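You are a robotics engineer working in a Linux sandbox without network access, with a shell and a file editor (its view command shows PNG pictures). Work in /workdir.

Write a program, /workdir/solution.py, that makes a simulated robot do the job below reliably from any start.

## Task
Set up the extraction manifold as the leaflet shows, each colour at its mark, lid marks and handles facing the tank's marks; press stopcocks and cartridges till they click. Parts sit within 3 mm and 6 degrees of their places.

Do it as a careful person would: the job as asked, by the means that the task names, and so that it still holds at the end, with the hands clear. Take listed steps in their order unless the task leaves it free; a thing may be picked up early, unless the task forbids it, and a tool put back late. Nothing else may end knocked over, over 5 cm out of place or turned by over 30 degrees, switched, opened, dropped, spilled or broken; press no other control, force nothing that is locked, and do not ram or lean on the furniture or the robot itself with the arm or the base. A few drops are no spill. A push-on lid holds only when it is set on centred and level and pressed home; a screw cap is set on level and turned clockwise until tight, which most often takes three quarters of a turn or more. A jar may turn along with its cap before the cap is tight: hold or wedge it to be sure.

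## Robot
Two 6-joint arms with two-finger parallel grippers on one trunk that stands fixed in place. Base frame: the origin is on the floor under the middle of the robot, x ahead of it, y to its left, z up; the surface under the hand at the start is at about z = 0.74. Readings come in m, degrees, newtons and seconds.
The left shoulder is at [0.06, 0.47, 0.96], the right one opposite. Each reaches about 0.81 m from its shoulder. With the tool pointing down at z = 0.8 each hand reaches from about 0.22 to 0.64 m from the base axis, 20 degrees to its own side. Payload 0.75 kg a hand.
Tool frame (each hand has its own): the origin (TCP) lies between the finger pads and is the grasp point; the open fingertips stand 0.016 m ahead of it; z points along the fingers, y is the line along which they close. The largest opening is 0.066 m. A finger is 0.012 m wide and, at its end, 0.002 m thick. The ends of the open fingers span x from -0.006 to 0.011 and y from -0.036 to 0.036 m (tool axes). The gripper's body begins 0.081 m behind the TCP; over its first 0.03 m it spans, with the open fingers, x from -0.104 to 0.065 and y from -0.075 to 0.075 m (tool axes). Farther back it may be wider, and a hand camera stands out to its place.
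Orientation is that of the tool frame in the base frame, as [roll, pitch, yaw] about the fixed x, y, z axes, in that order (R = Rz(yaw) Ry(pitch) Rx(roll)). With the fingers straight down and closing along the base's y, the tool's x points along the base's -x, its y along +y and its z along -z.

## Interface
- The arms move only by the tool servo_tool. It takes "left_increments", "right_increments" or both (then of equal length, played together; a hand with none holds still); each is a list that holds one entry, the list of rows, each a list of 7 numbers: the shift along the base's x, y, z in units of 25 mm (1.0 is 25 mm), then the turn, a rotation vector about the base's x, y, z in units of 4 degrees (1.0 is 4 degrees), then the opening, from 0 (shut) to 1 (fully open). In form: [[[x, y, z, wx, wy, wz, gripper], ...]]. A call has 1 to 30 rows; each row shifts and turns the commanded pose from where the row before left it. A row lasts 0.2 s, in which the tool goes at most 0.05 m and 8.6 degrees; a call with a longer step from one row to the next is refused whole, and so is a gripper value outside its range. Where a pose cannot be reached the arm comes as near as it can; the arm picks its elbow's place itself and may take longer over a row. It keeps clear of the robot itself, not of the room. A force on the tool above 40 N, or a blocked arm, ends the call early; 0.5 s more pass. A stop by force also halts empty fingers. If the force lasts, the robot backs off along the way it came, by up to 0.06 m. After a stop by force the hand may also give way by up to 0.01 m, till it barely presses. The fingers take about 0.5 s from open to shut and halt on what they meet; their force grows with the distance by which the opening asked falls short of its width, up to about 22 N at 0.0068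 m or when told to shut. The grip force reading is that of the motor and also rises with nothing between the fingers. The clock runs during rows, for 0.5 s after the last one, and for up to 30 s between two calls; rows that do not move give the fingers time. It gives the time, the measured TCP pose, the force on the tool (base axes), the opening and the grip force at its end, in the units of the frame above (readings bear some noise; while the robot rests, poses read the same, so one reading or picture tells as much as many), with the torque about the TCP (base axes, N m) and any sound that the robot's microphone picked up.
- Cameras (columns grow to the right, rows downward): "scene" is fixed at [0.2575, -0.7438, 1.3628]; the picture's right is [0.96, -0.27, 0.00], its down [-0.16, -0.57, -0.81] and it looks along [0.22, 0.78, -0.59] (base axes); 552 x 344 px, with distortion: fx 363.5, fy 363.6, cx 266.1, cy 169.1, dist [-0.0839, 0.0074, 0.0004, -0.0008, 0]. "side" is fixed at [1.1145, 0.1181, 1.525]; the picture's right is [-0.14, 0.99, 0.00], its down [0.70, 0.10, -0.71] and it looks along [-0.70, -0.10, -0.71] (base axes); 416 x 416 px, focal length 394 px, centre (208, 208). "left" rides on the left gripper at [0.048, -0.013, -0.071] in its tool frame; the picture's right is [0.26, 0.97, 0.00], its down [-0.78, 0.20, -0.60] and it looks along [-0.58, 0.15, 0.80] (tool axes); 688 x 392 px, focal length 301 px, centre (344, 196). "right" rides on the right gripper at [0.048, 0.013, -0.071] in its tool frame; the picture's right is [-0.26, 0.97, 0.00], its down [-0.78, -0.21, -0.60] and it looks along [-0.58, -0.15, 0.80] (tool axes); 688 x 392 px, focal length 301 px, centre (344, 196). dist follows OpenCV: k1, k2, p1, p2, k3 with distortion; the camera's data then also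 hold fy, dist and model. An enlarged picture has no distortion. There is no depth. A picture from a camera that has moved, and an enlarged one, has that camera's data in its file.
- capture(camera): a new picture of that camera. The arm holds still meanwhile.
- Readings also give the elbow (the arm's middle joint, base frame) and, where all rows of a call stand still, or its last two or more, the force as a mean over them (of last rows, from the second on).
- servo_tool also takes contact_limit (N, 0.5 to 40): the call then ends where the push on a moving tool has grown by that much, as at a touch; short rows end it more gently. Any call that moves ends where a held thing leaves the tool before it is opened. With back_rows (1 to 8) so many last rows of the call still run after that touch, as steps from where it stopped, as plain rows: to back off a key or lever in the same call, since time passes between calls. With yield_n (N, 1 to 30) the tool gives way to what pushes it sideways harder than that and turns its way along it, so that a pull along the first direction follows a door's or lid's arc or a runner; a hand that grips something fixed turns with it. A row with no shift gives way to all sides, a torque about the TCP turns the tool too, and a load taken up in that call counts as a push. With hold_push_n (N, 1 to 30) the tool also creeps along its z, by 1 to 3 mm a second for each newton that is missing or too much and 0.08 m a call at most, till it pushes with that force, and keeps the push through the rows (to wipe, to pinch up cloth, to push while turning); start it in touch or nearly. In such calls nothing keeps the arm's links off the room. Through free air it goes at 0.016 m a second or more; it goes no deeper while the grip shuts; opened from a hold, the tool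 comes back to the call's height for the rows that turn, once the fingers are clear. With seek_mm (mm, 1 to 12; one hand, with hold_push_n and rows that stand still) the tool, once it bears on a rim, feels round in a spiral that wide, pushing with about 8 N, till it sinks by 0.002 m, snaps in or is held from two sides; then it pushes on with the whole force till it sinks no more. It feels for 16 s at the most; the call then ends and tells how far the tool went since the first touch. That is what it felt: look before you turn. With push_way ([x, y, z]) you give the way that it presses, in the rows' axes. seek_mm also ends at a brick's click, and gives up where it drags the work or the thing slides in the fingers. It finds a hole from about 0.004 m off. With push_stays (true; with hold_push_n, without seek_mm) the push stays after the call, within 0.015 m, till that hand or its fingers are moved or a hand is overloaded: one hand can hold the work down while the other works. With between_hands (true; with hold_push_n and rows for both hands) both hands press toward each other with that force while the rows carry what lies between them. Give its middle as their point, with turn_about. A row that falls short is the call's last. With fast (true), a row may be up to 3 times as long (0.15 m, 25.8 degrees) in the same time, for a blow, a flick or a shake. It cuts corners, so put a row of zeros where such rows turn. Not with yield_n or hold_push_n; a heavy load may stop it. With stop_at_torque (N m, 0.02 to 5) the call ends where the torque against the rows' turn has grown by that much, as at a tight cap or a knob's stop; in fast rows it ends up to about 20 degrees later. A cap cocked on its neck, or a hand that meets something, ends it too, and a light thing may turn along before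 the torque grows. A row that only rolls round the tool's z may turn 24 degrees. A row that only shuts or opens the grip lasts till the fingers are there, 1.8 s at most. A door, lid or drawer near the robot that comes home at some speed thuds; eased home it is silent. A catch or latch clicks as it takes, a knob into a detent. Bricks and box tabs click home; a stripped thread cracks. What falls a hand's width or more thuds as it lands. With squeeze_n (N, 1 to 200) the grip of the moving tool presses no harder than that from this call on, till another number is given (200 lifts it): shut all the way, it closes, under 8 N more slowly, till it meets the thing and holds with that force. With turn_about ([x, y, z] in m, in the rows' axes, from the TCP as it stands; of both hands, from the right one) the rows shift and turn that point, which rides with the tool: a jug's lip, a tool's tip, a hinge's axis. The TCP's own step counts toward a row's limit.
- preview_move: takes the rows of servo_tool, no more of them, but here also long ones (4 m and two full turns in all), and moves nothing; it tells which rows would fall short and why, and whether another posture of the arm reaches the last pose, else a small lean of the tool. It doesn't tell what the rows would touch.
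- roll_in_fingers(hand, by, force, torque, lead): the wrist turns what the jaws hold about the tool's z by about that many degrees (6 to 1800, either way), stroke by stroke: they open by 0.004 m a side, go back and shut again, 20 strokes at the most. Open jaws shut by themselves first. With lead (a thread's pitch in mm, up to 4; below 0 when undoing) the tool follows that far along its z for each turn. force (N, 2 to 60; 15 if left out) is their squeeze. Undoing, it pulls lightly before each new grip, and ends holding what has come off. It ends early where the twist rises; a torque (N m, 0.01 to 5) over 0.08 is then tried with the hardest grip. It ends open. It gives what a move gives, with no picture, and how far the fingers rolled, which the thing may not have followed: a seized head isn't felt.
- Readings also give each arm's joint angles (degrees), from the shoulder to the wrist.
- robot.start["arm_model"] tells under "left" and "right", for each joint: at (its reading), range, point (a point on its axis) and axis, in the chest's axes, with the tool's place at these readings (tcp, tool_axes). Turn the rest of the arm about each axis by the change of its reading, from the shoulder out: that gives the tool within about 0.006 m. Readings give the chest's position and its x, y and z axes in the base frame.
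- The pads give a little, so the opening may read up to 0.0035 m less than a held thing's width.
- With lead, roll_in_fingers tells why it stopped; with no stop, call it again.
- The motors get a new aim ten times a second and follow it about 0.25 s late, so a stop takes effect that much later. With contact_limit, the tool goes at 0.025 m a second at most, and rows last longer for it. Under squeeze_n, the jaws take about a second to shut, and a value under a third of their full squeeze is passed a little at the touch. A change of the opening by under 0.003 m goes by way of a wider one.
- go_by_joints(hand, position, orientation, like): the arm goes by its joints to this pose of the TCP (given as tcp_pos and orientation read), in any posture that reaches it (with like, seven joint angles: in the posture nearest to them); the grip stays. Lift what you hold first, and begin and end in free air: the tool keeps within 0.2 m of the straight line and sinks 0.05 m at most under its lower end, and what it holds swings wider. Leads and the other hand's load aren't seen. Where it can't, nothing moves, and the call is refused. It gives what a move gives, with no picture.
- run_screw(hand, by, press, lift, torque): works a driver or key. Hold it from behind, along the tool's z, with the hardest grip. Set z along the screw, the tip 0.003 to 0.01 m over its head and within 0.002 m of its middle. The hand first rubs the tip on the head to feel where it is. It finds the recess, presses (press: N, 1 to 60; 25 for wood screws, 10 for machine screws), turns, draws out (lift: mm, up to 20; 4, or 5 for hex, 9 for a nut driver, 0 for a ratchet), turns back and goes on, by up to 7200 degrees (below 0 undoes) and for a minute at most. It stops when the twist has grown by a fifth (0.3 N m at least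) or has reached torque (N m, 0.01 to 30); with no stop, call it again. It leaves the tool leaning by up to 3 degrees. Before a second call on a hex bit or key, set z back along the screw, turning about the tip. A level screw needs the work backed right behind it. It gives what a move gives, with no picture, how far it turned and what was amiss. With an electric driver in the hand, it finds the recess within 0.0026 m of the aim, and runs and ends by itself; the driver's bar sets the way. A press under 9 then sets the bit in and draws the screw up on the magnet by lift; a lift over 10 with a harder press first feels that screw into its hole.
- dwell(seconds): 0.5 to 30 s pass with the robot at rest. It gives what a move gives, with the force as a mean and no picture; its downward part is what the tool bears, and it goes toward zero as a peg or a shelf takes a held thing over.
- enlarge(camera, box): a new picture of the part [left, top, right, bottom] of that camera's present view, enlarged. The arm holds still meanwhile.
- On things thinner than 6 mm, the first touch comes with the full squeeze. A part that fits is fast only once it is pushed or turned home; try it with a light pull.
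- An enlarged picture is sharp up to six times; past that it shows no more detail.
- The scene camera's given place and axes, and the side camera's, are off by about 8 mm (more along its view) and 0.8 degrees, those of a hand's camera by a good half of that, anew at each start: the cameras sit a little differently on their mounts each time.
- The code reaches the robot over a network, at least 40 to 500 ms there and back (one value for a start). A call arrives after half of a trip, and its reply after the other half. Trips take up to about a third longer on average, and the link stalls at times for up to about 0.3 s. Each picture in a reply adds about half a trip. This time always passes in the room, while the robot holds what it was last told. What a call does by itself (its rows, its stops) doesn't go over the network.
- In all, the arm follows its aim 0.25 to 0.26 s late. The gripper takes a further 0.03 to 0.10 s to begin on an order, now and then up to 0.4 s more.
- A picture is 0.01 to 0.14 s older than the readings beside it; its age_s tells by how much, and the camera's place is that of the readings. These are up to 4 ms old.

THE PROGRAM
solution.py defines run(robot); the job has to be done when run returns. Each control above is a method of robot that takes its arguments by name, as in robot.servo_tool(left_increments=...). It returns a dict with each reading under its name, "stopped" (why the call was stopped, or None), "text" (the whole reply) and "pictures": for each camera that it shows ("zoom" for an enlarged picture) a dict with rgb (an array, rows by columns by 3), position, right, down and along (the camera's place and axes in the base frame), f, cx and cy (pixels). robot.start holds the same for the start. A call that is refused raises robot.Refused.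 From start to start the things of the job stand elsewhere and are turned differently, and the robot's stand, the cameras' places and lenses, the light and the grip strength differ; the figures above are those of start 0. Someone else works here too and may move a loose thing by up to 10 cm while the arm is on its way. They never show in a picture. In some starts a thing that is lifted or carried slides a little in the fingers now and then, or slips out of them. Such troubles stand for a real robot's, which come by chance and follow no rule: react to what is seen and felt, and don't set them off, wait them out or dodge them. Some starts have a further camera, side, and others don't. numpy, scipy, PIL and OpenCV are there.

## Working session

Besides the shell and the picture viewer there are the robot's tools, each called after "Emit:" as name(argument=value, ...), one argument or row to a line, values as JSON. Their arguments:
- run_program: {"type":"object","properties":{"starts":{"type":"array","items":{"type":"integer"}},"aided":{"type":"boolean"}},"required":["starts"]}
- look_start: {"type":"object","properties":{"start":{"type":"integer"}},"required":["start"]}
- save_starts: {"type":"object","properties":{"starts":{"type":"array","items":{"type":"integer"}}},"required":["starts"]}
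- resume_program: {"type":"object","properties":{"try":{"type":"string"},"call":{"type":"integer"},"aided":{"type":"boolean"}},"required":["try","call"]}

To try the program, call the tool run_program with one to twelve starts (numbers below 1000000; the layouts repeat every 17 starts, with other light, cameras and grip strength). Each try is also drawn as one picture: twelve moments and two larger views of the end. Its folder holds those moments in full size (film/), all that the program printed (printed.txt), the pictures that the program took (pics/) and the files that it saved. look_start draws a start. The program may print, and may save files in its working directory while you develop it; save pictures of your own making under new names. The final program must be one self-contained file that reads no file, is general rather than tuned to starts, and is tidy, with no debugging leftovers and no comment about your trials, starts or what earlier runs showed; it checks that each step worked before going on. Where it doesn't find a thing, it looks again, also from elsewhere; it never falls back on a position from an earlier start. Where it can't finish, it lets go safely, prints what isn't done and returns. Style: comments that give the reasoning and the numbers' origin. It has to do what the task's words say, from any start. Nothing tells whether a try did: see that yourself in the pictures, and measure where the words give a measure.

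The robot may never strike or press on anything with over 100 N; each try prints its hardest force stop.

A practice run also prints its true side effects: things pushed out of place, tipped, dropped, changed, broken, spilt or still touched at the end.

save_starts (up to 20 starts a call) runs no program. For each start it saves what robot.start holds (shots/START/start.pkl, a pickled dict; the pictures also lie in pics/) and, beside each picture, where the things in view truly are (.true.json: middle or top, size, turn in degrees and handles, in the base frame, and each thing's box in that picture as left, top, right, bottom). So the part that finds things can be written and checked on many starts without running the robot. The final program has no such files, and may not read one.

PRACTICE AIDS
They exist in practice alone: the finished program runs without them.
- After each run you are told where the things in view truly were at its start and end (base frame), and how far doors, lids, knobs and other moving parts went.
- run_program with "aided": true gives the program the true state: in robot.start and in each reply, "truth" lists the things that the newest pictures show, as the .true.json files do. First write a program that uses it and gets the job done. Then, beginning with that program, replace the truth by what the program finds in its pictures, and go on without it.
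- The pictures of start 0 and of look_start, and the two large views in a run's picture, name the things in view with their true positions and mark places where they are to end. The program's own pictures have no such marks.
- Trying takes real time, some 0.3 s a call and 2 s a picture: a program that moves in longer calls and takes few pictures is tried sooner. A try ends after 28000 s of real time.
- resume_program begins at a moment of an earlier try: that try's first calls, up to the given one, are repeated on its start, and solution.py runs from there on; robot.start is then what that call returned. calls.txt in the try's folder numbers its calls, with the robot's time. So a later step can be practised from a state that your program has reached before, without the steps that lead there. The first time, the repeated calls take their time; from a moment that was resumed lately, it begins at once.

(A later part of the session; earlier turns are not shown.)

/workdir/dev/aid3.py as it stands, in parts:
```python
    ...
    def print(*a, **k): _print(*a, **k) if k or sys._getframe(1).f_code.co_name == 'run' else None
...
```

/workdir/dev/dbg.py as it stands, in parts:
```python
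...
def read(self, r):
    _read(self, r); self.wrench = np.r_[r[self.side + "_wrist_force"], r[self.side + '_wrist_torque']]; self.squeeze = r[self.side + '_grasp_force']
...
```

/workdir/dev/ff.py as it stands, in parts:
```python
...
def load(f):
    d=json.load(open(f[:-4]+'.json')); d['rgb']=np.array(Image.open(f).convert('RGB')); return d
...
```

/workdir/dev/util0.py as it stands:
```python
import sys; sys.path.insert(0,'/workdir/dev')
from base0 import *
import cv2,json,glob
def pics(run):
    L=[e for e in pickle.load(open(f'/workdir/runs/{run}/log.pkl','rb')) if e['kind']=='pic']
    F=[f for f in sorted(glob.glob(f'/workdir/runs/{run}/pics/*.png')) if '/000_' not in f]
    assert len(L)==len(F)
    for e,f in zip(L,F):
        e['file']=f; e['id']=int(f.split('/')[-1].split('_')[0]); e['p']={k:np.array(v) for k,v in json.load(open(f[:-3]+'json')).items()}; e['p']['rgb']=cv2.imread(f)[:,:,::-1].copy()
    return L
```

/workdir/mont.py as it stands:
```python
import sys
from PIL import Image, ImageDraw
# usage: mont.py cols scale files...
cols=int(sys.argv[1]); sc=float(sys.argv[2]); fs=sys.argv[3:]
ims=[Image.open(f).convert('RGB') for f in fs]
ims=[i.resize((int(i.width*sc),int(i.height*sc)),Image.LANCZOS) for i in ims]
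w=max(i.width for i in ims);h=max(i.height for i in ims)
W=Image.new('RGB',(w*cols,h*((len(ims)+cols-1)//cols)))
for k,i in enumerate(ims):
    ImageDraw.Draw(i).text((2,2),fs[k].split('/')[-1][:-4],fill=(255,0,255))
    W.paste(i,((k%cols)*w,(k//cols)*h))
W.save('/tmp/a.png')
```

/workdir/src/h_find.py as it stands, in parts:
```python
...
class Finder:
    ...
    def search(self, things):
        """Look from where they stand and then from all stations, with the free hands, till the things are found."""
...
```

Emit:
run_program(
  starts=[112,113,114,115,116,117,118,119,120,121],
)

```text
start 112: the program ran to its end; ended at 1392 s after 641 calls; force stops 0; side effects: none; picture: runs/030_start112/film.png
truly, at the start (base frame, m): glass manifold tank middle [0.361, 0.04, 0.795], turned -68.0 degrees; white tube rack middle [0.375, 0.35, 0.793], turned -90.0 degrees; manifold lid middle [0.457, 0.35, 0.768], turned -90.0 degrees; red collection tube middle [0.3, 0.324, 0.789], turned -90.0 degrees; yellow collection tube middle [0.3, 0.428, 0.789], turned -90.0 degrees; green collection tube middle [0.3, 0.272, 0.789], turned -90.0 degrees; blue collection tube middle [0.3, 0.376, 0.789], turned -90.0 degrees; red stopcock middle [0.52, -0.276, 0.75], turned 3.0 degrees; red extraction cartridge middle [0.303, -0.424, 0.749], turned -123.0 degrees; yellow stopcock middle [0.307, -0.194, 0.757], turned 112.0 degrees; yellow extraction cartridge middle [0.529, -0.399, 0.749], turned 18.0 degrees; green stopcock middle [0.371, -0.36, 0.757], turned 32.0 degrees; green extraction cartridge middle [0.358, -0.406, 0.749], turned 84.0 degrees; blue stopcock middle [0.283, -0.123, 0.747], turned 88.0 degrees; blue extraction cartridge middle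 [0.495, 0.091, 0.749], turned 9.0 degrees; manifold tube board middle [0.375, 0.35, 0.756], turned -90.0 degrees
truly, at the end (base frame, m): glass manifold tank middle [0.361, 0.04, 0.795], turned -68.0 degrees; white tube rack middle [0.355, 0.052, 0.801], turned -68.0 degrees; manifold lid middle [0.355, 0.056, 0.848], turned -68.0 degrees; red collection tube middle [0.332, 0.109, 0.801], turned -54.0 degrees; yellow collection tube middle [0.347, 0.07, 0.801], turned -65.0 degrees; green collection tube middle [0.362, 0.033, 0.801], turned -68.0 degrees; blue collection tube middle [0.376, -0.003, 0.801], turned -66.0 degrees; red stopcock middle [0.329, 0.11, 0.877], turned -67.0 degrees; red extraction cartridge middle [0.333, 0.111, 0.921], turned 113.0 degrees; yellow stopcock middle [0.344, 0.072, 0.877], turned -65.0 degrees; yellow extraction cartridge middle [0.348, 0.074, 0.921], turned 84.0 degrees; green stopcock middle [0.359, 0.036, 0.877], turned -68.0 degrees; green extraction cartridge middle [0.363, 0.037, 0.921], turned 124.0 degrees; blue stopcock middle [0.374, -0.002, 0.877], turned -68.0 degrees; blue extraction cartridge middle [0.378, 0.0, 0.921], turned 101.0 degrees; manifold tube board middle [0.375, 0.35, 0.756], turned -90.0 degrees
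truly, parts that move: white mailer right inner wall turns from 90 (shut) to 0 (open) degrees: 0 at the start, 0 to 0 on the way, 0 at the end
The manifold is set up.

start 113: the program ran to its end; ended at 1735 s after 754 calls; force stops 0; side effects: none; picture: runs/030_start113/film.png
truly, at the start (base frame, m): glass manifold tank middle [0.612, 0.096, 0.795], turned -84.0 degrees; white tube rack middle [0.525, 0.4, 0.793], turned -90.0 degrees; manifold lid middle [0.607, 0.4, 0.768], turned -90.0 degrees; red collection tube middle [0.45, 0.374, 0.789], turned -90.0 degrees; yellow collection tube middle [0.45, 0.478, 0.789], turned -90.0 degrees; green collection tube middle [0.45, 0.322, 0.789], turned -90.0 degrees; blue collection tube middle [0.45, 0.426, 0.789], turned -90.0 degrees; red stopcock middle [0.651, -0.206, 0.75], turned 115.0 degrees; red extraction cartridge middle [0.53, -0.272, 0.757], turned 150.0 degrees; yellow stopcock middle [0.433, -0.361, 0.75], turned 52.0 degrees; yellow extraction cartridge middle [0.396, -0.094, 0.749], turned -144.0 degrees; green stopcock middle [0.474, 0.144, 0.75], turned 11.0 degrees; green extraction cartridge middle [0.581, -0.348, 0.749], turned -66.0 degrees; blue stopcock middle [0.704, -0.26, 0.75], turned 91.0 degrees; blue extraction cartridge middle [0.644, -0.089, 0.749], turned -120.0 degrees; manifold cartridge board middle [0.525, -0.21, 0.759], turned -90.0 degrees
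truly, at the end (base frame, m): glass manifold tank middle [0.612, 0.096, 0.795], turned -84.0 degrees; white tube rack middle [0.609, 0.112, 0.801], turned -84.0 degrees; manifold lid middle [0.61, 0.113, 0.848], turned -84.0 degrees; red collection tube middle [0.602, 0.172, 0.801], turned -81.0 degrees; yellow collection tube middle [0.606, 0.133, 0.801], turned -155.0 degrees; green collection tube middle [0.612, 0.092, 0.801], turned -143.0 degrees; blue collection tube middle [0.616, 0.052, 0.801], turned -171.0 degrees; red stopcock middle [0.6, 0.172, 0.877], turned -84.0 degrees; red extraction cartridge middle [0.604, 0.173, 0.921], turned -164.0 degrees; yellow stopcock middle [0.604, 0.132, 0.877], turned -85.0 degrees; yellow extraction cartridge middle [0.608, 0.133, 0.921], turned 36.0 degrees; green stopcock middle [0.609, 0.093, 0.877], turned -85.0 degrees; green extraction cartridge middle [0.612, 0.093, 0.921], turned 85.0 degrees; blue stopcock middle [0.613, 0.053, 0.877], turned -83.0 degrees; blue extraction cartridge middle [0.616, 0.053, 0.921], turned 120.0 degrees; manifold tube board middle [0.525, 0.4, 0.756], turned -90.0 degrees
The manifold is set up.

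start 114: the program ran to its end; ended at 1606 s after 764 calls; force stops 0; side effects: none; picture: runs/030_start114/film.png
truly, at the start (base frame, m): glass manifold tank middle [0.465, 0.041, 0.795], turned 107.0 degrees; white tube rack middle [0.416, 0.383, 0.793], turned 97.0 degrees; manifold lid middle [0.507, 0.35, 0.768], turned -90.0 degrees; red collection tube middle [0.35, 0.324, 0.789], turned -90.0 degrees; yellow collection tube middle [0.35, 0.428, 0.789], turned -90.0 degrees; green collection tube middle [0.35, 0.272, 0.789], turned -90.0 degrees; blue collection tube middle [0.35, 0.376, 0.789], turned -90.0 degrees; red stopcock middle [0.322, -0.309, 0.747], turned 122.0 degrees; red extraction cartridge middle [0.559, -0.351, 0.749], turned 23.0 degrees; yellow stopcock middle [0.281, 0.064, 0.75], turned -174.0 degrees; yellow extraction cartridge middle [0.383, -0.404, 0.749], turned 55.0 degrees; green stopcock middle [0.427, -0.254, 0.757], turned 31.0 degrees; green extraction cartridge middle [0.34, -0.035, 0.749], turned 77.0 degrees; blue stopcock middle [0.321, -0.209, 0.747], turned 10.0 degrees; blue extraction cartridge middle [0.321, -0.378, 0.749], turned 7.0 degrees; manifold tube board middle [0.425, 0.35, 0.756], turned -90.0 degrees
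truly, at the end (base frame, m): glass manifold tank middle [0.465, 0.041, 0.795], turned 107.0 degrees; white tube rack middle [0.468, 0.026, 0.801], turned 107.0 degrees; manifold lid middle [0.469, 0.024, 0.848], turned 107.0 degrees; red collection tube middle [0.485, -0.032, 0.801], turned -57.0 degrees; yellow collection tube middle [0.474, 0.007, 0.801], turned -115.0 degrees; green collection tube middle [0.463, 0.045, 0.801], turned -62.0 degrees; blue collection tube middle [0.45, 0.084, 0.801], turned -86.0 degrees; red stopcock middle [0.49, -0.032, 0.877], turned 105.0 degrees; red extraction cartridge middle [0.486, -0.033, 0.921], turned 30.0 degrees; yellow stopcock middle [0.478, 0.006, 0.877], turned 107.0 degrees; yellow extraction cartridge middle [0.475, 0.005, 0.921], turned 81.0 degrees; green stopcock middle [0.467, 0.045, 0.877], turned 107.0 degrees; green extraction cartridge middle [0.463, 0.044, 0.921], turned 96.0 degrees; blue stopcock middle [0.455, 0.083, 0.877], turned 107.0 degrees; blue extraction cartridge middle [0.452, 0.081, 0.921], turned 51.0 degrees; manifold tube board middle [0.425, 0.35, 0.756], turned -90.0 degrees
The manifold is set up.

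start 115: the program ran to its end; ended at 1234 s after 656 calls; force stops 0; side effects: none; picture: runs/030_start115/film.png
truly, at the start (base frame, m): glass manifold tank middle [0.43, 0.049, 0.795], turned 167.0 degrees; white tube rack middle [0.49, 0.398, 0.793], turned -90.0 degrees; manifold lid middle [0.557, 0.35, 0.768], turned -90.0 degrees; red collection tube middle [0.4, 0.324, 0.789], turned -90.0 degrees; yellow collection tube middle [0.4, 0.428, 0.789], turned -90.0 degrees; green collection tube middle [0.4, 0.272, 0.789], turned -90.0 degrees; blue collection tube middle [0.4, 0.376, 0.789], turned -90.0 degrees; red stopcock middle [0.402, -0.267, 0.757], turned 113.0 degrees; red extraction cartridge middle [0.361, -0.236, 0.751], turned -92.0 degrees; yellow stopcock middle [0.493, -0.412, 0.75], turned -172.0 degrees; yellow extraction cartridge middle [0.51, -0.384, 0.749], turned 84.0 degrees; green stopcock middle [0.469, -0.257, 0.757], turned -32.0 degrees; green extraction cartridge middle [0.501, -0.107, 0.749], turned 25.0 degrees; blue stopcock middle [0.638, -0.136, 0.75], turned 71.0 degrees; blue extraction cartridge middle [0.597, -0.324, 0.749], turned 94.0 degrees; manifold cartridge board middle [0.475, -0.26, 0.759], turned -90.0 degrees
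truly, at the end (base frame, m): glass manifold tank middle [0.43, 0.048, 0.795], turned 167.0 degrees; white tube rack middle [0.447, 0.044, 0.801], turned 166.0 degrees; manifold lid middle [0.446, 0.044, 0.848], turned 167.0 degrees; red collection tube middle [0.505, 0.029, 0.801], turned -117.0 degrees; yellow collection tube middle [0.466, 0.039, 0.801], turned -179.0 degrees; green collection tube middle [0.428, 0.048, 0.801], turned -153.0 degrees; blue collection tube middle [0.388, 0.059, 0.801], turned -161.0 degrees; red stopcock middle [0.505, 0.033, 0.877], turned 167.0 degrees; red extraction cartridge middle [0.504, 0.03, 0.921], turned 156.0 degrees; yellow stopcock middle [0.466, 0.043, 0.877], turned 165.0 degrees; yellow extraction cartridge middle [0.465, 0.039, 0.921], turned 87.0 degrees; green stopcock middle [0.427, 0.052, 0.877], turned 166.0 degrees; green extraction cartridge middle [0.427, 0.048, 0.921], turned 99.0 degrees; blue stopcock middle [0.388, 0.061, 0.877], turned 167.0 degrees; blue extraction cartridge middle [0.387, 0.057, 0.921], turned 113.0 degrees; manifold tube board middle [0.475, 0.35, 0.756], turned -90.0 degrees
The manifold is set up.

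start 116: the program ran to its end; ended at 2183 s after 1216 calls; force stops 0; side effects: none; picture: runs/030_start116/film.png
truly, at the start (base frame, m): glass manifold tank middle [0.555, -0.031, 0.795], turned -86.0 degrees; white tube rack middle [0.475, 0.3, 0.793], turned -90.0 degrees; manifold lid middle [0.336, 0.034, 0.76], turned 94.0 degrees; red collection tube middle [0.4, 0.274, 0.789], turned -90.0 degrees; yellow collection tube middle [0.4, 0.378, 0.789], turned -90.0 degrees; green collection tube middle [0.4, 0.222, 0.789], turned -90.0 degrees; blue collection tube middle [0.4, 0.326, 0.789], turned -90.0 degrees; red stopcock middle [0.402, -0.25, 0.757], turned -3.0 degrees; red extraction cartridge middle [0.367, -0.15, 0.749], turned 135.0 degrees; yellow stopcock middle [0.453, -0.071, 0.75], turned 76.0 degrees; yellow extraction cartridge middle [0.335, -0.239, 0.749], turned -1.0 degrees; green stopcock middle [0.577, -0.409, 0.75], turned -65.0 degrees; green extraction cartridge middle [0.431, -0.458, 0.749], turned 79.0 degrees; blue stopcock middle [0.388, 0.009, 0.75], turned -129.0 degrees; blue extraction cartridge middle [0.59, -0.343, 0.749], turned 178.0 degrees; manifold cartridge board middle [0.475, -0.31, 0.759], turned -90.0 degrees
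truly, at the end (base frame, m): glass manifold tank middle [0.555, -0.031, 0.795], turned -86.0 degrees; white tube rack middle [0.553, -0.017, 0.801], turned -87.0 degrees; manifold lid middle [0.553, -0.016, 0.848], turned -86.0 degrees; red collection tube middle [0.549, 0.043, 0.801], turned -113.0 degrees; yellow collection tube middle [0.552, 0.003, 0.801], turned 174.0 degrees; green collection tube middle [0.555, -0.037, 0.801], turned 23.0 degrees; blue collection tube middle [0.556, -0.078, 0.801], turned 24.0 degrees; red stopcock middle [0.546, 0.044, 0.877], turned -88.0 degrees; red extraction cartridge middle [0.549, 0.044, 0.921], turned -180.0 degrees; yellow stopcock middle [0.548, 0.004, 0.877], turned -86.0 degrees; yellow extraction cartridge middle [0.552, 0.004, 0.921], turned 142.0 degrees; green stopcock middle [0.551, -0.036, 0.877], turned -85.0 degrees; green extraction cartridge middle [0.554, -0.036, 0.921], turned -142.0 degrees; blue stopcock middle [0.553, -0.076, 0.877], turned -87.0 degrees; blue extraction cartridge middle [0.556, -0.076, 0.921], turned -178.0 degrees; manifold cartridge board middle [0.475, -0.31, 0.759], turned -90.0 degrees
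rack: the left arm does not reach
rack: the rack is not where it was thought to be
yellow tube: the left arm was stopped: stopped in row 8 (left hand): the held thing left the tool; the commanded pose is now the measured one
yellow tube: the yellow tube is not where it was thought to be
lid: the left hand is blocked
The manifold is set up.

start 117: the program ran to its end; ended at 1623 s after 768 calls; force stops 0; side effects: none; picture: runs/030_start117/film.png
truly, at the start (base frame, m): glass manifold tank middle [0.573, -0.065, 0.795], turned 88.0 degrees; white tube rack middle [0.467, 0.262, 0.793], turned 87.0 degrees; manifold lid middle [0.557, 0.25, 0.768], turned -90.0 degrees; red collection tube middle [0.4, 0.224, 0.789], turned -90.0 degrees; yellow collection tube middle [0.4, 0.328, 0.789], turned -90.0 degrees; green collection tube middle [0.4, 0.172, 0.789], turned -90.0 degrees; blue collection tube middle [0.4, 0.276, 0.789], turned -90.0 degrees; red stopcock middle [0.571, -0.405, 0.757], turned 58.0 degrees; red extraction cartridge middle [0.455, -0.079, 0.749], turned 88.0 degrees; yellow stopcock middle [0.337, -0.226, 0.75], turned 171.0 degrees; yellow extraction cartridge middle [0.54, -0.457, 0.756], turned -161.0 degrees; green stopcock middle [0.665, -0.357, 0.75], turned 69.0 degrees; green extraction cartridge middle [0.376, -0.291, 0.749], turned -168.0 degrees; blue stopcock middle [0.39, -0.111, 0.75], turned -7.0 degrees; blue extraction cartridge middle [0.467, -0.494, 0.752], turned 136.0 degrees; manifold tube board middle [0.475, 0.25, 0.756], turned -90.0 degrees
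truly, at the end (base frame, m): glass manifold tank middle [0.573, -0.065, 0.795], turned 88.0 degrees; white tube rack middle [0.57, -0.08, 0.801], turned 88.0 degrees; manifold lid middle [0.571, -0.082, 0.848], turned 88.0 degrees; red collection tube middle [0.567, -0.14, 0.801], turned 74.0 degrees; yellow collection tube middle [0.57, -0.099, 0.801], turned -137.0 degrees; green collection tube middle [0.571, -0.059, 0.801], turned -154.0 degrees; blue collection tube middle [0.574, -0.02, 0.801], turned 165.0 degrees; red stopcock middle [0.572, -0.142, 0.877], turned 88.0 degrees; red extraction cartridge middle [0.569, -0.142, 0.921], turned 65.0 degrees; yellow stopcock middle [0.574, -0.102, 0.877], turned 87.0 degrees; yellow extraction cartridge middle [0.57, -0.102, 0.921], turned 97.0 degrees; green stopcock middle [0.576, -0.062, 0.877], turned 89.0 degrees; green extraction cartridge middle [0.572, -0.062, 0.921], turned -13.0 degrees; blue stopcock middle [0.577, -0.022, 0.877], turned 89.0 degrees; blue extraction cartridge middle [0.574, -0.022, 0.921], turned 97.0 degrees; manifold cartridge board middle [0.505, -0.357, 0.759], turned -85.0 degrees
lid: the left arm was stopped: stopped in row 13 (left hand): the held thing left the tool; the commanded pose is now the measured one
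The manifold is set up.

start 118: the program ran to its end; ended at 1580 s after 714 calls; force stops 0; side effects: none; picture: runs/030_start118/film.png
truly, at the start (base frame, m): glass manifold tank middle [0.343, -0.01, 0.795], turned -101.0 degrees; white tube rack middle [0.425, 0.3, 0.793], turned -90.0 degrees; manifold lid middle [0.507, 0.3, 0.768], turned -90.0 degrees; red collection tube middle [0.35, 0.274, 0.789], turned -90.0 degrees; yellow collection tube middle [0.35, 0.378, 0.789], turned -90.0 degrees; green collection tube middle [0.35, 0.222, 0.789], turned -90.0 degrees; blue collection tube middle [0.35, 0.326, 0.789], turned -90.0 degrees; red stopcock middle [0.47, -0.425, 0.75], turned -180.0 degrees; red extraction cartridge middle [0.513, 0.06, 0.749], turned -104.0 degrees; yellow stopcock middle [0.539, -0.38, 0.75], turned -78.0 degrees; yellow extraction cartridge middle [0.517, -0.077, 0.749], turned -123.0 degrees; green stopcock middle [0.502, -0.18, 0.75], turned -94.0 degrees; green extraction cartridge middle [0.31, -0.368, 0.749], turned -151.0 degrees; blue stopcock middle [0.481, -0.471, 0.75], turned 125.0 degrees; blue extraction cartridge middle [0.341, -0.453, 0.749], turned 8.0 degrees; manifold tube board middle [0.425, 0.3, 0.756], turned -90.0 degrees
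truly, at the end (base frame, m): glass manifold tank middle [0.343, -0.01, 0.795], turned -101.0 degrees; white tube rack middle [0.346, 0.007, 0.801], turned -102.0 degrees; manifold lid middle [0.346, 0.007, 0.848], turned -101.0 degrees; red collection tube middle [0.359, 0.067, 0.801], turned -74.0 degrees; yellow collection tube middle [0.351, 0.026, 0.801], turned -100.0 degrees; green collection tube middle [0.342, -0.013, 0.801], turned -71.0 degrees; blue collection tube middle [0.335, -0.052, 0.801], turned -90.0 degrees; red stopcock middle [0.354, 0.066, 0.877], turned -100.0 degrees; red extraction cartridge middle [0.358, 0.066, 0.921], turned -52.0 degrees; yellow stopcock middle [0.347, 0.027, 0.877], turned -101.0 degrees; yellow extraction cartridge middle [0.35, 0.027, 0.921], turned 107.0 degrees; green stopcock middle [0.339, -0.012, 0.877], turned -102.0 degrees; green extraction cartridge middle [0.343, -0.013, 0.921], turned 72.0 degrees; blue stopcock middle [0.331, -0.051, 0.877], turned -99.0 degrees; blue extraction cartridge middle [0.335, -0.052, 0.921], turned 120.0 degrees; manifold cartridge board middle [0.425, -0.31, 0.759], turned -90.0 degrees
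green cartridge: no free way for the right arm
The manifold is set up.

start 119: the program ran to its end; ended at 1621 s after 753 calls; force stops 0; side effects: none; picture: runs/030_start119/film.png
truly, at the start (base frame, m): glass manifold tank middle [0.476, 0.067, 0.795], turned 8.0 degrees; white tube rack middle [0.509, 0.307, 0.793], turned -89.0 degrees; manifold lid middle [0.607, 0.3, 0.768], turned -90.0 degrees; red collection tube middle [0.45, 0.274, 0.789], turned -90.0 degrees; yellow collection tube middle [0.45, 0.378, 0.789], turned -90.0 degrees; green collection tube middle [0.45, 0.222, 0.789], turned -90.0 degrees; blue collection tube middle [0.45, 0.326, 0.789], turned -90.0 degrees; red stopcock middle [0.699, -0.186, 0.75], turned 176.0 degrees; red extraction cartridge middle [0.529, -0.051, 0.749], turned -178.0 degrees; yellow stopcock middle [0.381, -0.149, 0.75], turned -25.0 degrees; yellow extraction cartridge middle [0.485, -0.075, 0.749], turned -47.0 degrees; green stopcock middle [0.692, -0.292, 0.75], turned 136.0 degrees; green extraction cartridge middle [0.684, -0.257, 0.749], turned -88.0 degrees; blue stopcock middle [0.43, -0.364, 0.75], turned 57.0 degrees; blue extraction cartridge middle [0.62, -0.134, 0.749], turned -179.0 degrees; manifold tube board middle [0.525, 0.3, 0.756], turned -90.0 degrees
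truly, at the end (base frame, m): glass manifold tank middle [0.476, 0.067, 0.795], turned 8.0 degrees; white tube rack middle [0.461, 0.063, 0.801], turned 8.0 degrees; manifold lid middle [0.461, 0.065, 0.848], turned 8.0 degrees; red collection tube middle [0.401, 0.055, 0.801], turned -131.0 degrees; yellow collection tube middle [0.44, 0.061, 0.801], turned -138.0 degrees; green collection tube middle [0.48, 0.067, 0.801], turned -131.0 degrees; blue collection tube middle [0.52, 0.071, 0.801], turned -138.0 degrees; red stopcock middle [0.402, 0.053, 0.877], turned 10.0 degrees; red extraction cartridge middle [0.401, 0.057, 0.921], turned -156.0 degrees; yellow stopcock middle [0.442, 0.059, 0.877], turned 7.0 degrees; yellow extraction cartridge middle [0.441, 0.062, 0.921], turned -174.0 degrees; green stopcock middle [0.481, 0.064, 0.877], turned 7.0 degrees; green extraction cartridge middle [0.481, 0.068, 0.921], turned -165.0 degrees; blue stopcock middle [0.521, 0.069, 0.877], turned 9.0 degrees; blue extraction cartridge middle [0.52, 0.073, 0.921], turned 117.0 degrees; manifold cartridge board middle [0.539, -0.346, 0.759], turned -89.0 degrees
rack: the rack is not where it was thought to be
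The manifold is set up.

start 120: the program ran to its end; ended at 1290 s after 686 calls; force stops 0; side effects: none; picture: runs/030_start120/film.png
truly, at the start (base frame, m): glass manifold tank middle [0.475, -0.016, 0.795], turned -77.0 degrees; white tube rack middle [0.425, 0.3, 0.793], turned -90.0 degrees; manifold lid middle [0.507, 0.3, 0.768], turned -90.0 degrees; red collection tube middle [0.35, 0.274, 0.789], turned -90.0 degrees; yellow collection tube middle [0.35, 0.378, 0.789], turned -90.0 degrees; green collection tube middle [0.35, 0.222, 0.789], turned -90.0 degrees; blue collection tube middle [0.35, 0.326, 0.789], turned -90.0 degrees; red stopcock middle [0.298, -0.365, 0.75], turned -105.0 degrees; red extraction cartridge middle [0.55, -0.309, 0.749], turned 164.0 degrees; yellow stopcock middle [0.612, -0.103, 0.75], turned 145.0 degrees; yellow extraction cartridge middle [0.496, -0.404, 0.756], turned -162.0 degrees; green stopcock middle [0.454, -0.275, 0.757], turned 96.0 degrees; green extraction cartridge middle [0.319, -0.084, 0.749], turned 146.0 degrees; blue stopcock middle [0.259, -0.334, 0.75], turned -126.0 degrees; blue extraction cartridge middle [0.339, 0.013, 0.749], turned -162.0 degrees; manifold tube board middle [0.425, 0.3, 0.756], turned -90.0 degrees
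truly, at the end (base frame, m): glass manifold tank middle [0.475, -0.016, 0.795], turned -77.0 degrees; white tube rack middle [0.471, 0.0, 0.801], turned -77.0 degrees; manifold lid middle [0.471, -0.002, 0.848], turned -77.0 degrees; red collection tube middle [0.456, 0.059, 0.801], turned -65.0 degrees; yellow collection tube middle [0.466, 0.02, 0.801], turned -167.0 degrees; green collection tube middle [0.475, -0.02, 0.801], turned -149.0 degrees; blue collection tube middle [0.484, -0.059, 0.801], turned 146.0 degrees; red stopcock middle [0.454, 0.056, 0.877], turned -77.0 degrees; red extraction cartridge middle [0.458, 0.057, 0.921], turned -71.0 degrees; yellow stopcock middle [0.463, 0.017, 0.877], turned -76.0 degrees; yellow extraction cartridge middle [0.466, 0.018, 0.921], turned 4.0 degrees; green stopcock middle [0.472, -0.022, 0.877], turned -76.0 degrees; green extraction cartridge middle [0.475, -0.021, 0.921], turned 82.0 degrees; blue stopcock middle [0.481, -0.061, 0.877], turned -78.0 degrees; blue extraction cartridge middle [0.484, -0.06, 0.921], turned 86.0 degrees; manifold cartridge board middle [0.427, -0.315, 0.759], turned -95.0 degrees
The manifold is set up.

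start 121: the program ran to its end; ended at 1567 s after 807 calls; force stops 0; side effects: none; picture: runs/030_start121/film.png
truly, at the start (base frame, m): glass manifold tank middle [0.51, -0.06, 0.795], turned -94.0 degrees; white tube rack middle [0.326, 0.319, 0.79], turned -86.0 degrees; manifold lid middle [0.557, 0.25, 0.768], turned -90.0 degrees; red collection tube middle [0.4, 0.224, 0.789], turned -90.0 degrees; yellow collection tube middle [0.4, 0.328, 0.789], turned -90.0 degrees; green collection tube middle [0.4, 0.172, 0.789], turned -90.0 degrees; blue collection tube middle [0.4, 0.276, 0.789], turned -90.0 degrees; red stopcock middle [0.297, -0.219, 0.75], turned -119.0 degrees; red extraction cartridge middle [0.607, -0.314, 0.749], turned -1.0 degrees; yellow stopcock middle [0.419, -0.061, 0.75], turned 61.0 degrees; yellow extraction cartridge middle [0.49, -0.267, 0.757], turned 126.0 degrees; green stopcock middle [0.295, -0.36, 0.75], turned -62.0 degrees; green extraction cartridge middle [0.582, -0.361, 0.752], turned -92.0 degrees; blue stopcock middle [0.603, -0.041, 0.75], turned -159.0 degrees; blue extraction cartridge middle [0.326, -0.299, 0.749], turned 45.0 degrees; manifold cartridge board middle [0.476, -0.352, 0.759], turned -92.0 degrees
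truly, at the end (base frame, m): glass manifold tank middle [0.474, -0.05, 0.795], turned -116.0 degrees; white tube rack middle [0.48, -0.034, 0.801], turned 64.0 degrees; manifold lid middle [0.48, -0.036, 0.848], turned -116.0 degrees; red collection tube middle [0.506, 0.021, 0.801], turned -82.0 degrees; yellow collection tube middle [0.488, -0.016, 0.801], turned -47.0 degrees; green collection tube middle [0.47, -0.052, 0.801], turned 179.0 degrees; blue collection tube middle [0.454, -0.089, 0.801], turned 166.0 degrees; red stopcock middle [0.503, 0.02, 0.877], turned -115.0 degrees; red extraction cartridge middle [0.506, 0.018, 0.921], turned 131.0 degrees; yellow stopcock middle [0.485, -0.016, 0.877], turned -113.0 degrees; yellow extraction cartridge middle [0.489, -0.018, 0.921], turned 90.0 degrees; green stopcock middle [0.468, -0.052, 0.877], turned -114.0 degrees; green extraction cartridge middle [0.471, -0.054, 0.921], turned 119.0 degrees; blue stopcock middle [0.45, -0.088, 0.877], turned -117.0 degrees; blue extraction cartridge middle [0.454, -0.09, 0.921], turned 67.0 degrees; manifold cartridge board middle [0.476, -0.352, 0.759], turned -92.0 degrees
yellow tube: the left arm was stopped: stopped in row 8 (left hand): the held thing left the tool; the commanded pose is now the measured one
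The manifold is set up.
```

```bash
cd /workdir; python3 - <<'E'
import numpy as np
# tank, rack, lid (x y turn); tubes (x y); stopcocks (x y turn); cartridges (x y) -- mm, from the reported true end state
D={112:"361 40 -68 355 52 -68 355 56 -68|332 109 347 70 362 33 376 -3|329 110 -67 344 72 -65 359 36 -68 374 -2 -68|333 111 348 74 363 37 378 0",
113:"612 96 -84 609 112 -84 610 113 -84|602 172 606 133 612 92 616 52|600 172 -84 604 132 -85 609 93 -85 613 53 -83|604 173 608 133 612 93 616 53",
114:"465 41 107 468 26 107 469 24 107|485 -32 474 7 463 45 450 84|490 -32 105 478 6 107 467 45 107 455 83 107|486 -33 475 5 463 44 452 81",
115:"430 48 167 447 44 166 446 44 167|505 29 466 39 428 48 388 59|505 33 167 466 43 165 427 52 166 388 61 167|504 30 465 39 427 48 387 57",
116:"555 -31 -86 553 -17 -87 553 -16 -86|549 43 552 3 555 -37 556 -78|546 44 -88 548 4 -86 551 -36 -85 553 -76 -87|549 44 552 4 554 -36 556 -76",
117:"573 -65 88 570 -80 88 571 -82 88|567 -140 570 -99 571 -59 574 -20|572 -142 88 574 -102 87 576 -62 89 577 -22 89|569 -142 570 -102 572 -62 574 -22",
118:"343 -10 -101 346 7 -102 346 7 -101|359 67 351 26 342 -13 335 -52|354 66 -100 347 27 -101 339 -12 -102 331 -51 -99|358 66 350 27 343 -13 335 -52",
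119:"476 67 8 461 63 8 461 65 8|401 55 440 61 480 67 520 71|402 53 10 442 59 7 481 64 7 521 69 9|401 57 441 62 481 68 520 73",
120:"475 -16 -77 471 0 -77 471 -2 -77|456 59 466 20 475 -20 484 -59|454 56 -77 463 17 -76 472 -22 -76 481 -61 -78|458 57 466 18 475 -21 484 -60",
121:"474 -50 -116 480 -34 64 480 -36 -116|506 21 488 -16 470 -52 454 -89|503 20 -115 485 -16 -113 468 -52 -114 450 -88 -117|506 18 489 -18 471 -54 454 -90"}
S=np.c_[[-60,-20,20,60],[0]*4]
for s,t in D.items():
    L,T,V,C=[np.array(p.split(),float) for p in t.split('|')]; L=L.reshape(3,3); V=V.reshape(4,3); a=np.radians(L[0,2]); R=np.array([[np.cos(a),-np.sin(a)],[np.sin(a),np.cos(a)]])
    loc=lambda p:(p-L[0,:2])@R+[16,0]; n=lambda v:round(float(np.linalg.norm(v,axis=-1).max()),1); rack,lid=loc(L[1,:2]),loc(L[2,:2])
    print(s,'rack',n(rack),(L[1,2]-L[0,2]+90)%180-90,'lid',n(lid),L[2,2]-L[0,2],'tubes/rack',n(loc(T.reshape(4,2))-rack-S),'tubes/tank',n(loc(T.reshape(4,2))-S),'cocks',n(loc(V[:,:2])-lid-S+[0,3.6]),np.abs(V[:,2]-L[0,2]).max(),'cart',n(loc(C.reshape(4,2))-lid-S))
E
rm -f /tmp/a.png; python3 mont.py 4 0.62 $(for s in $(seq 112 121); do ls runs/030_start$s/film/11_*; done); cmp solution.py runs/030_start112/solution.py && echo same; grep -n -i -E "open\(|pickle|truth|start [0-9]|trial|layout|earlier|debug|TODO" solution.py; sed -n 1,32p solution.py
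```

```text
112 rack 2.8 0.0 lid 1.2 0.0 tubes/rack 1.6 tubes/tank 3.4 cocks 1.2 3.0 cart 0.8
113 rack 1.3 0.0 lid 1.1 0.0 tubes/rack 1.4 tubes/tank 2.5 cocks 0.6 1.0 cart 0.4
114 rack 1.7 0.0 lid 1.8 0.0 tubes/rack 0.9 tubes/tank 2.3 cocks 0.9 2.0 cart 0.9
115 rack 1.5 -1.0 lid 0.6 0.0 tubes/rack 1.6 tubes/tank 2.1 cocks 1.0 2.0 cart 0.7
116 rack 2.2 -1.0 lid 1.3 0.0 tubes/rack 1.6 tubes/tank 3.7 cocks 0.9 2.0 cart 1.2
117 rack 2.6 0.0 lid 1.8 0.0 tubes/rack 1.9 tubes/tank 3.5 cocks 0.7 1.0 cart 0.9
118 rack 1.3 -1.0 lid 1.3 0.0 tubes/rack 1.9 tubes/tank 2.8 cocks 0.8 2.0 cart 0.9
119 rack 2.0 0.0 lid 0.9 0.0 tubes/rack 1.5 tubes/tank 2.2 cocks 0.8 2.0 cart 0.7
120 rack 0.6 0.0 lid 1.6 0.0 tubes/rack 1.6 tubes/tank 2.1 cocks 0.3 1.0 cart 0.7
121 rack 1.9 0.0 lid 1.1 0.0 tubes/rack 1.2 tubes/tank 3.0 cocks 0.7 3.0 cart 0.3
same
"""Set up the extraction manifold: rack, tubes, lid, stopcocks and cartridges, in the leaflet's order.

The arms are soft and their readings are off by more than the parts' play, so all goes by the hands' cameras:

1. Both hands look round the bench. Models of the things are laid on the pictures' edges; that finds the
   things and calibrates the arms (Finder).
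2. For each part a grasp is chosen with which it can be taken and seated, passing it from hand to hand or
   laying it down on the way where needed (Planner, Handler).
3. Over its seat, both cameras measure the part against what it goes into. Stopcocks and cartridges are
   pressed till their clicks are heard, and the handles are turned to the marks (Fitter, Plugger).
4. Every step is checked by eye, ear or the grip's width. What has slipped or been moved is sought anew (Job).
"""
import collections
import contextlib
import functools
import itertools

import cv2
import numpy as np
from scipy.linalg import block_diag
from scipy.spatial.transform import Rotation

DEG = np.pi / 180
MM = 1e-3
UP = np.array([0.0, 0.0, 1.0])


# ------------------------------------------------------------------------------------------
# Rigid poses: 4 x 4 matrices in metres. Most helpers also take stacks of them.
# ------------------------------------------------------------------------------------------

def unit(v):
```

View /tmp/a.png

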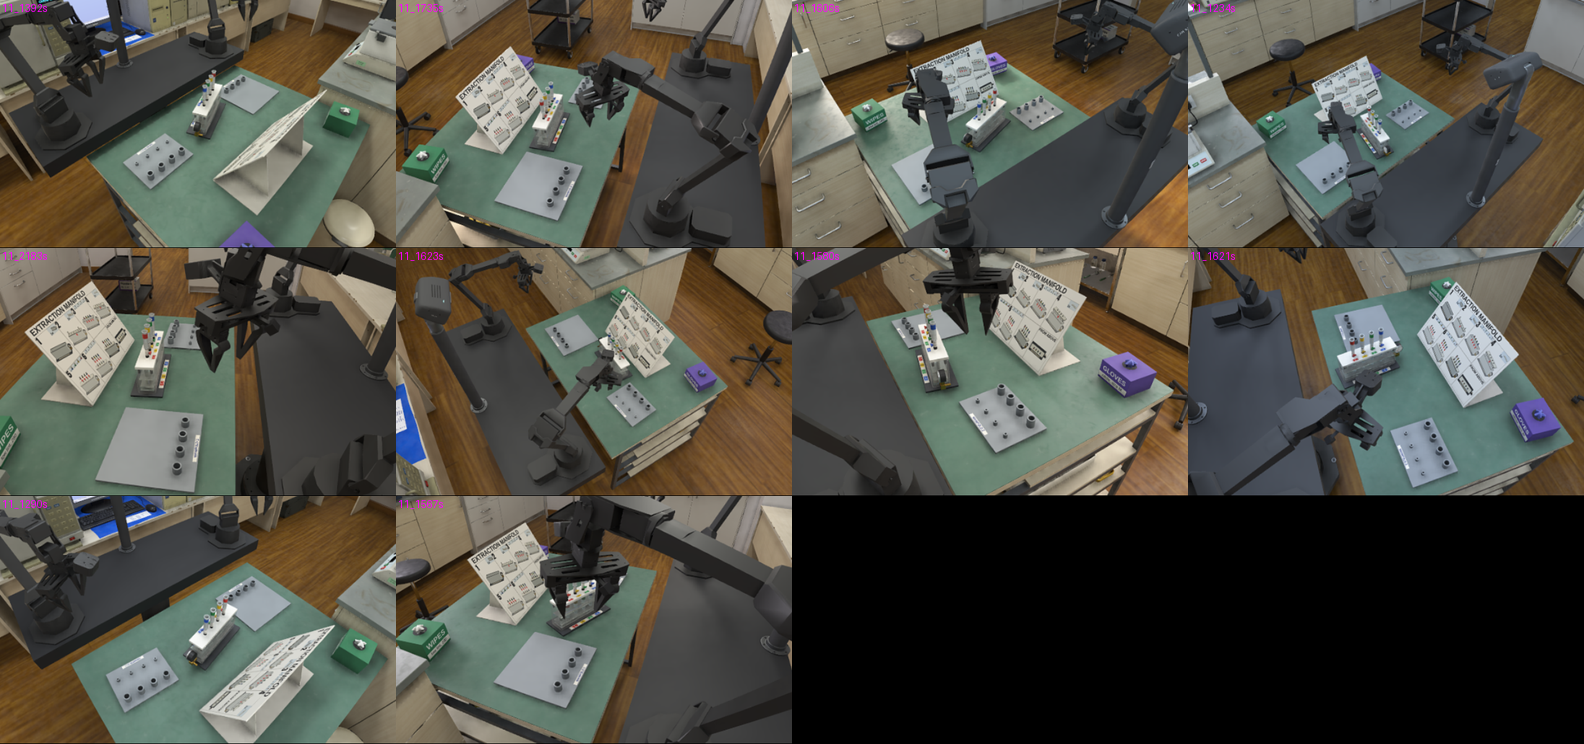

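```bash
cd /workdir; sed -n 19,32p dev/v1.py | cut -c1-220; grep -n "def true_of" -A9 dev/dbg.py | cut -c1-240; python3 - <<'E'
import glob,re,numpy as np,pickle,sys
np.set_printoptions(precision=1,suppress=True,linewidth=170)
g=lambda l,k:np.array(re.search(k+r' \[(.*?)\]',l)[1].split(),float)
for f in sorted(glob.glob('runs/02[56]_start*/log.txt')):
    L=open(f).read().split('\n'); 
    try:
        i=max(k for k,l in enumerate(L) if 'RESULT rack True' in l)
        M=[l for l in L[:i] if 'MEASURE' in l]; P=[l for l in L[:i] if 'PLAN rack' in l][-1].split('rack ')[1][:22]
        r=g([l for l in L if 'END rack' in l][0],'truly')[:2]; T=np.array([g(l,'truly')[:2] for l in L if re.search('END \w+ tube',l)])
        print(f[5:16],P,'prev',g(M[-2],'off'),g(M[-2],'ang')[1:],'meas',g(M[-1],'off')[:2],'true',g(M[-1],'truly')[:2],'end',r,'tubes',T.mean(0),round(np.linalg.norm(T,axis=1).max(),1),round(np.linalg.norm(T+r,axis=1).max(),1))
    except Exception as e: pass
E
python3 -c "
import json,glob
d=json.load(open(glob.glob('/workdir/shots/0/**/*scene.true.json',recursive=True)[0])); print(str(d)[:900])"
```

```text
def true_pose(t):
    n=t['name']
    if n not in _S: _S[n]=shape_of(n)
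    return shift(*t['centre'])@turn(2,t['yaw']*DEG)@turn(0,t.get('tilt',0)*DEG)@shift(*-_S[n].middle)
def truth(s): return pickle.load(open('/workdir/dev/truth.pkl','rb'))[s%17]
def draw(view,items,sc=1.0,col=(255,0,255)):
    im=cv2.resize(np.clip(view.image,0,255).astype(np.uint8)[:,:,::-1].copy(),None,fx=sc,fy=sc,interpolation=cv2.INTER_AREA if sc<1 else cv2.INTER_CUBIC)
    for shape,pose in items:
        for u in Outline(view,shape,pose).pixels: cv2.circle(im,tuple((((u+.5)*sc-.5)*8).astype(int)),9,col,-1,cv2.LINE_AA,3)
    return im
def label(im,t):
    cv2.putText(im,str(t),(3,13),0,.45,(0,0,0),3); cv2.putText(im,str(t),(3,13),0,.45,(0,255,255),1); return im
def grid(ims,cols,f='/tmp/a.png'):
    h=max(i.shape[0] for i in ims); w=max(i.shape[1] for i in ims); W=np.zeros((h*-(-len(ims)//cols),w*cols,3),np.uint8)
16:def true_of(thing, fresh=False):
17-    t = DBG['truth'].get(thing.name)
18-    if t is None or (fresh and t['call'] != DBG['lastpic']): return None
19-    return shift(*t['centre']) @ turn(2, t['yaw'] * DEG) @ turn(0, t.get('tilt', 0) * DEG) @ shift(*-thing.shape.middle)
20-class Spy:
21-    def __init__(s, r):
22-        s.r = r; s.start = r.start; s.Refused = r.Refused; s.take(r.start, True)
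23-    def take(s, r, pic):
24-        DBG['t'] = r.get('time', DBG['t'])
25-        if pic:
025_start17 0.3L(-94,z72 l3^)  prev [-0.2 -0.5 41.1] [ 0.1 -0.1] meas [ 0.9 -1.6] true [ 1.5 -1.9] end [ 1.5 -1.9] tubes [-0.2  0.6] 0.9 2.2
025_start18 0.5L(94,z74 l0)  prev [ 0.1  0.7 38.6] [-0.   0.3] meas [-1.1  0.1] true [-0.8 -1. ] end [ 0.4 -0.3] tubes [0.1 0.5] 1.6 1.3
025_start21 0.3L(-94,z74 l2^)  prev [ 0.6 -1.5 41.9] [-0.2 -0.2] meas [-0.5  1. ] true [-0.   1.8] end [-0.   1.8] tubes [-0.2  0.5] 1.6 3.2
025_start25 0.6L(-94,z74 l31)  prev [-0.2 -0.6 42.6] [-0.   0.2] meas [ 0.5 -1.3] true [ 1.1 -0.7] end [0.7 0.2] tubes [-0.4 -0.4] 1.1 0.9
025_start26 0.7L(94,z73 l30)  prev [ 0.3  1.4 42.7] [-0.1  0.3] meas [-1.1  1.1] true [-1.2 -0.7] end [2.9 1. ] tubes [-0.5 -0.5] 1.4 3.1
025_start27 0.2L(94,z71 l2^)  prev [ 1.8  0.1 40.1] [-1.1  0.3] meas [ 0.5 -1.4] true [ 2.6 -0.7] end [2.9 0.2] tubes [ 0.2 -0.9] 1.6 4.1
025_start31 1.3L(95,z73 l30)  prev [-0.6  2.  36.1] [ 0.4 -0.1] meas [0.7 0.4] true [-0.2  0.2] end [ 2.8 -1. ] tubes [-0.5  0.3] 1.7 3.6
025_start32 0.4R(-94,z67 l20)  prev [ 0.2  0.3 42. ] [-0.   0.2] meas [0.2 1.4] true [ 1.9 -0.5] end [ 0.9 -0.6] tubes [ 0.5 -0.2] 1.0 2.0
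025_start33 0.3L(94,z73 l0)  prev [ 1.9 -1.5 41.3] [-0.9  0.1] meas [-0.4  0.5] true [-1.2 -1.5] end [-0.2 -1.3] tubes [-0.1 -0.5] 2.0 3.2
025_start39 0.3L(94,z72 l30)  prev [ 0.8 -0.9 40.6] [ 0.6 -0.1] meas [1.2 0.7] true [-1.4  0.8] end [-0.2 -0.1] tubes [-0.1  0.7] 1.7 1.6
026_start36 0.9L(-95,z73 l29^)  prev [ 0.9  0.6 40.5] [-0.6  0.1] meas [-1.3  0.7] true [-0.1 -1.2] end [ 2.1 -1.6] tubes [-0.4 -0.2] 1.7 3.6
026_start37 0.7R(-94,z74 l31)  prev [ 1.4  0.8 41.9] [-0.1  0.1] meas [-0.9 -0.2] true [ 0.9 -2. ] end [-0.3 -1.2] tubes [-0.6 -0.7] 1.8 2.9
026_start38 0.4L(-94,z74 l3^)  prev [-0.1 -0.3 41.9] [-0.  -0.2] meas [-0.5  0.8] true [1.  1.7] end [-1.   1.9] tubes [-0.2  0.5] 1.3 3.4
026_start40 0.3L(-94,z73 l1^)  prev [-0.2 -0.9 40.8] [-0.1 -0. ] meas [-0.5  0. ] true [0.4 0.3] end [ 2.6 -0.2] tubes [-0.3 -0. ] 0.7 2.9
026_start41 0.2L(94,z74 l0)  prev [ 0.8 -0.  42.2] [-0.7 -0.4] meas [ 0.1 -1. ] true [ 0.8 -0.2] end [1.9 0.8] tubes [ 0.5 -0.3] 1.0 3.0
026_start45 0.6L(94,z68 l20)  prev [ 0.1  0.9 42.6] [0.4 0.1] meas [0.3 0.8] true [-0.2 -0.2] end [-0.2 -0.2] tubes [-0.  -0.2] 1.3 1.5
026_start46 0.3L(94,z73 l0)  prev [ 0.3 -1.  41.3] [-0.1 -0. ] meas [-0.8 -1.2] true [0.4 0.9] end [2.6 1.2] tubes [-0.3  0.6] 1.8 4.4
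026_start47 0.3L(-94,z72 l1^)  prev [-0.4 -1.  43.1] [-0.1 -0.2] meas [-0.3 -1. ] true [1.1 1.5] end [2.3 0.7] tubes [-0.1 -0.5] 1.6 2.9
026_start49 0.3R(-94,z68 l21)  prev [-1.5  0.5 41.2] [0.  0.1] meas [-1.2  0.2] true [1.8 1.5] end [-1.2  2.4] tubes [-0.2  0.2] 2.2 4.9
026_start66 0.2R(-94,z68 l20)  prev [-0.5  0.  39.3] [-0.1  0.2] meas [-0.9 -0.7] true [-0.2  1.4] end [0.8 1.4] tubes [ 0.8 -0. ] 1.4 2.5
{'time_s': 0.0, 'things': [{'name': 'glass manifold tank', 'centre': [0.476, 0.067, 0.795], 'size': [0.288, 0.11, 0.11], 'yaw': 8.0, 'tilt': 0, 'foot_top_z': [0.74, 0.85], 'box': [200, 128, 302, 195]}, {'name': 'white tube rack', 'centre': [0.509, 0.307, 0.793], 'size': [0.222, 0.046, 0.09], 'yaw': -89.0, 'tilt': 0, 'foot_top_z': [0.748, 0.838], 'box': [232, 92, 262, 146]}, {'name': 'manifold lid', 'centre': [0.607, 0.3, 0.768], 'size': [0.236, 0.06, 0.041], 'yaw': -90.0, 'tilt': 0, 'foot_top_z': [0.748, 0.789], 'box': [257, 100, 294, 142]}, {'name': 'red collection tube', 'centre': [0.45, 0.274, 0.789], 'size': [0.016, 0.016, 0.082], 'yaw': -90.0, 'tilt': 0, 'foot_top_z': [0.748, 0.83], 'box': [227, 111, 233, 130]}, {'name': 'yellow collection tube', 'centre': [0.45, 0.378, 0.789], 'size': [0.016, 0.016, 0.082], 'yaw': -90.0, 'tilt': 0, 'foot_top_z': [0.748, 0.83], 'box': [221, 99, 226,<stdin>:9: SyntaxWarning: invalid escape sequence '\w'
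```

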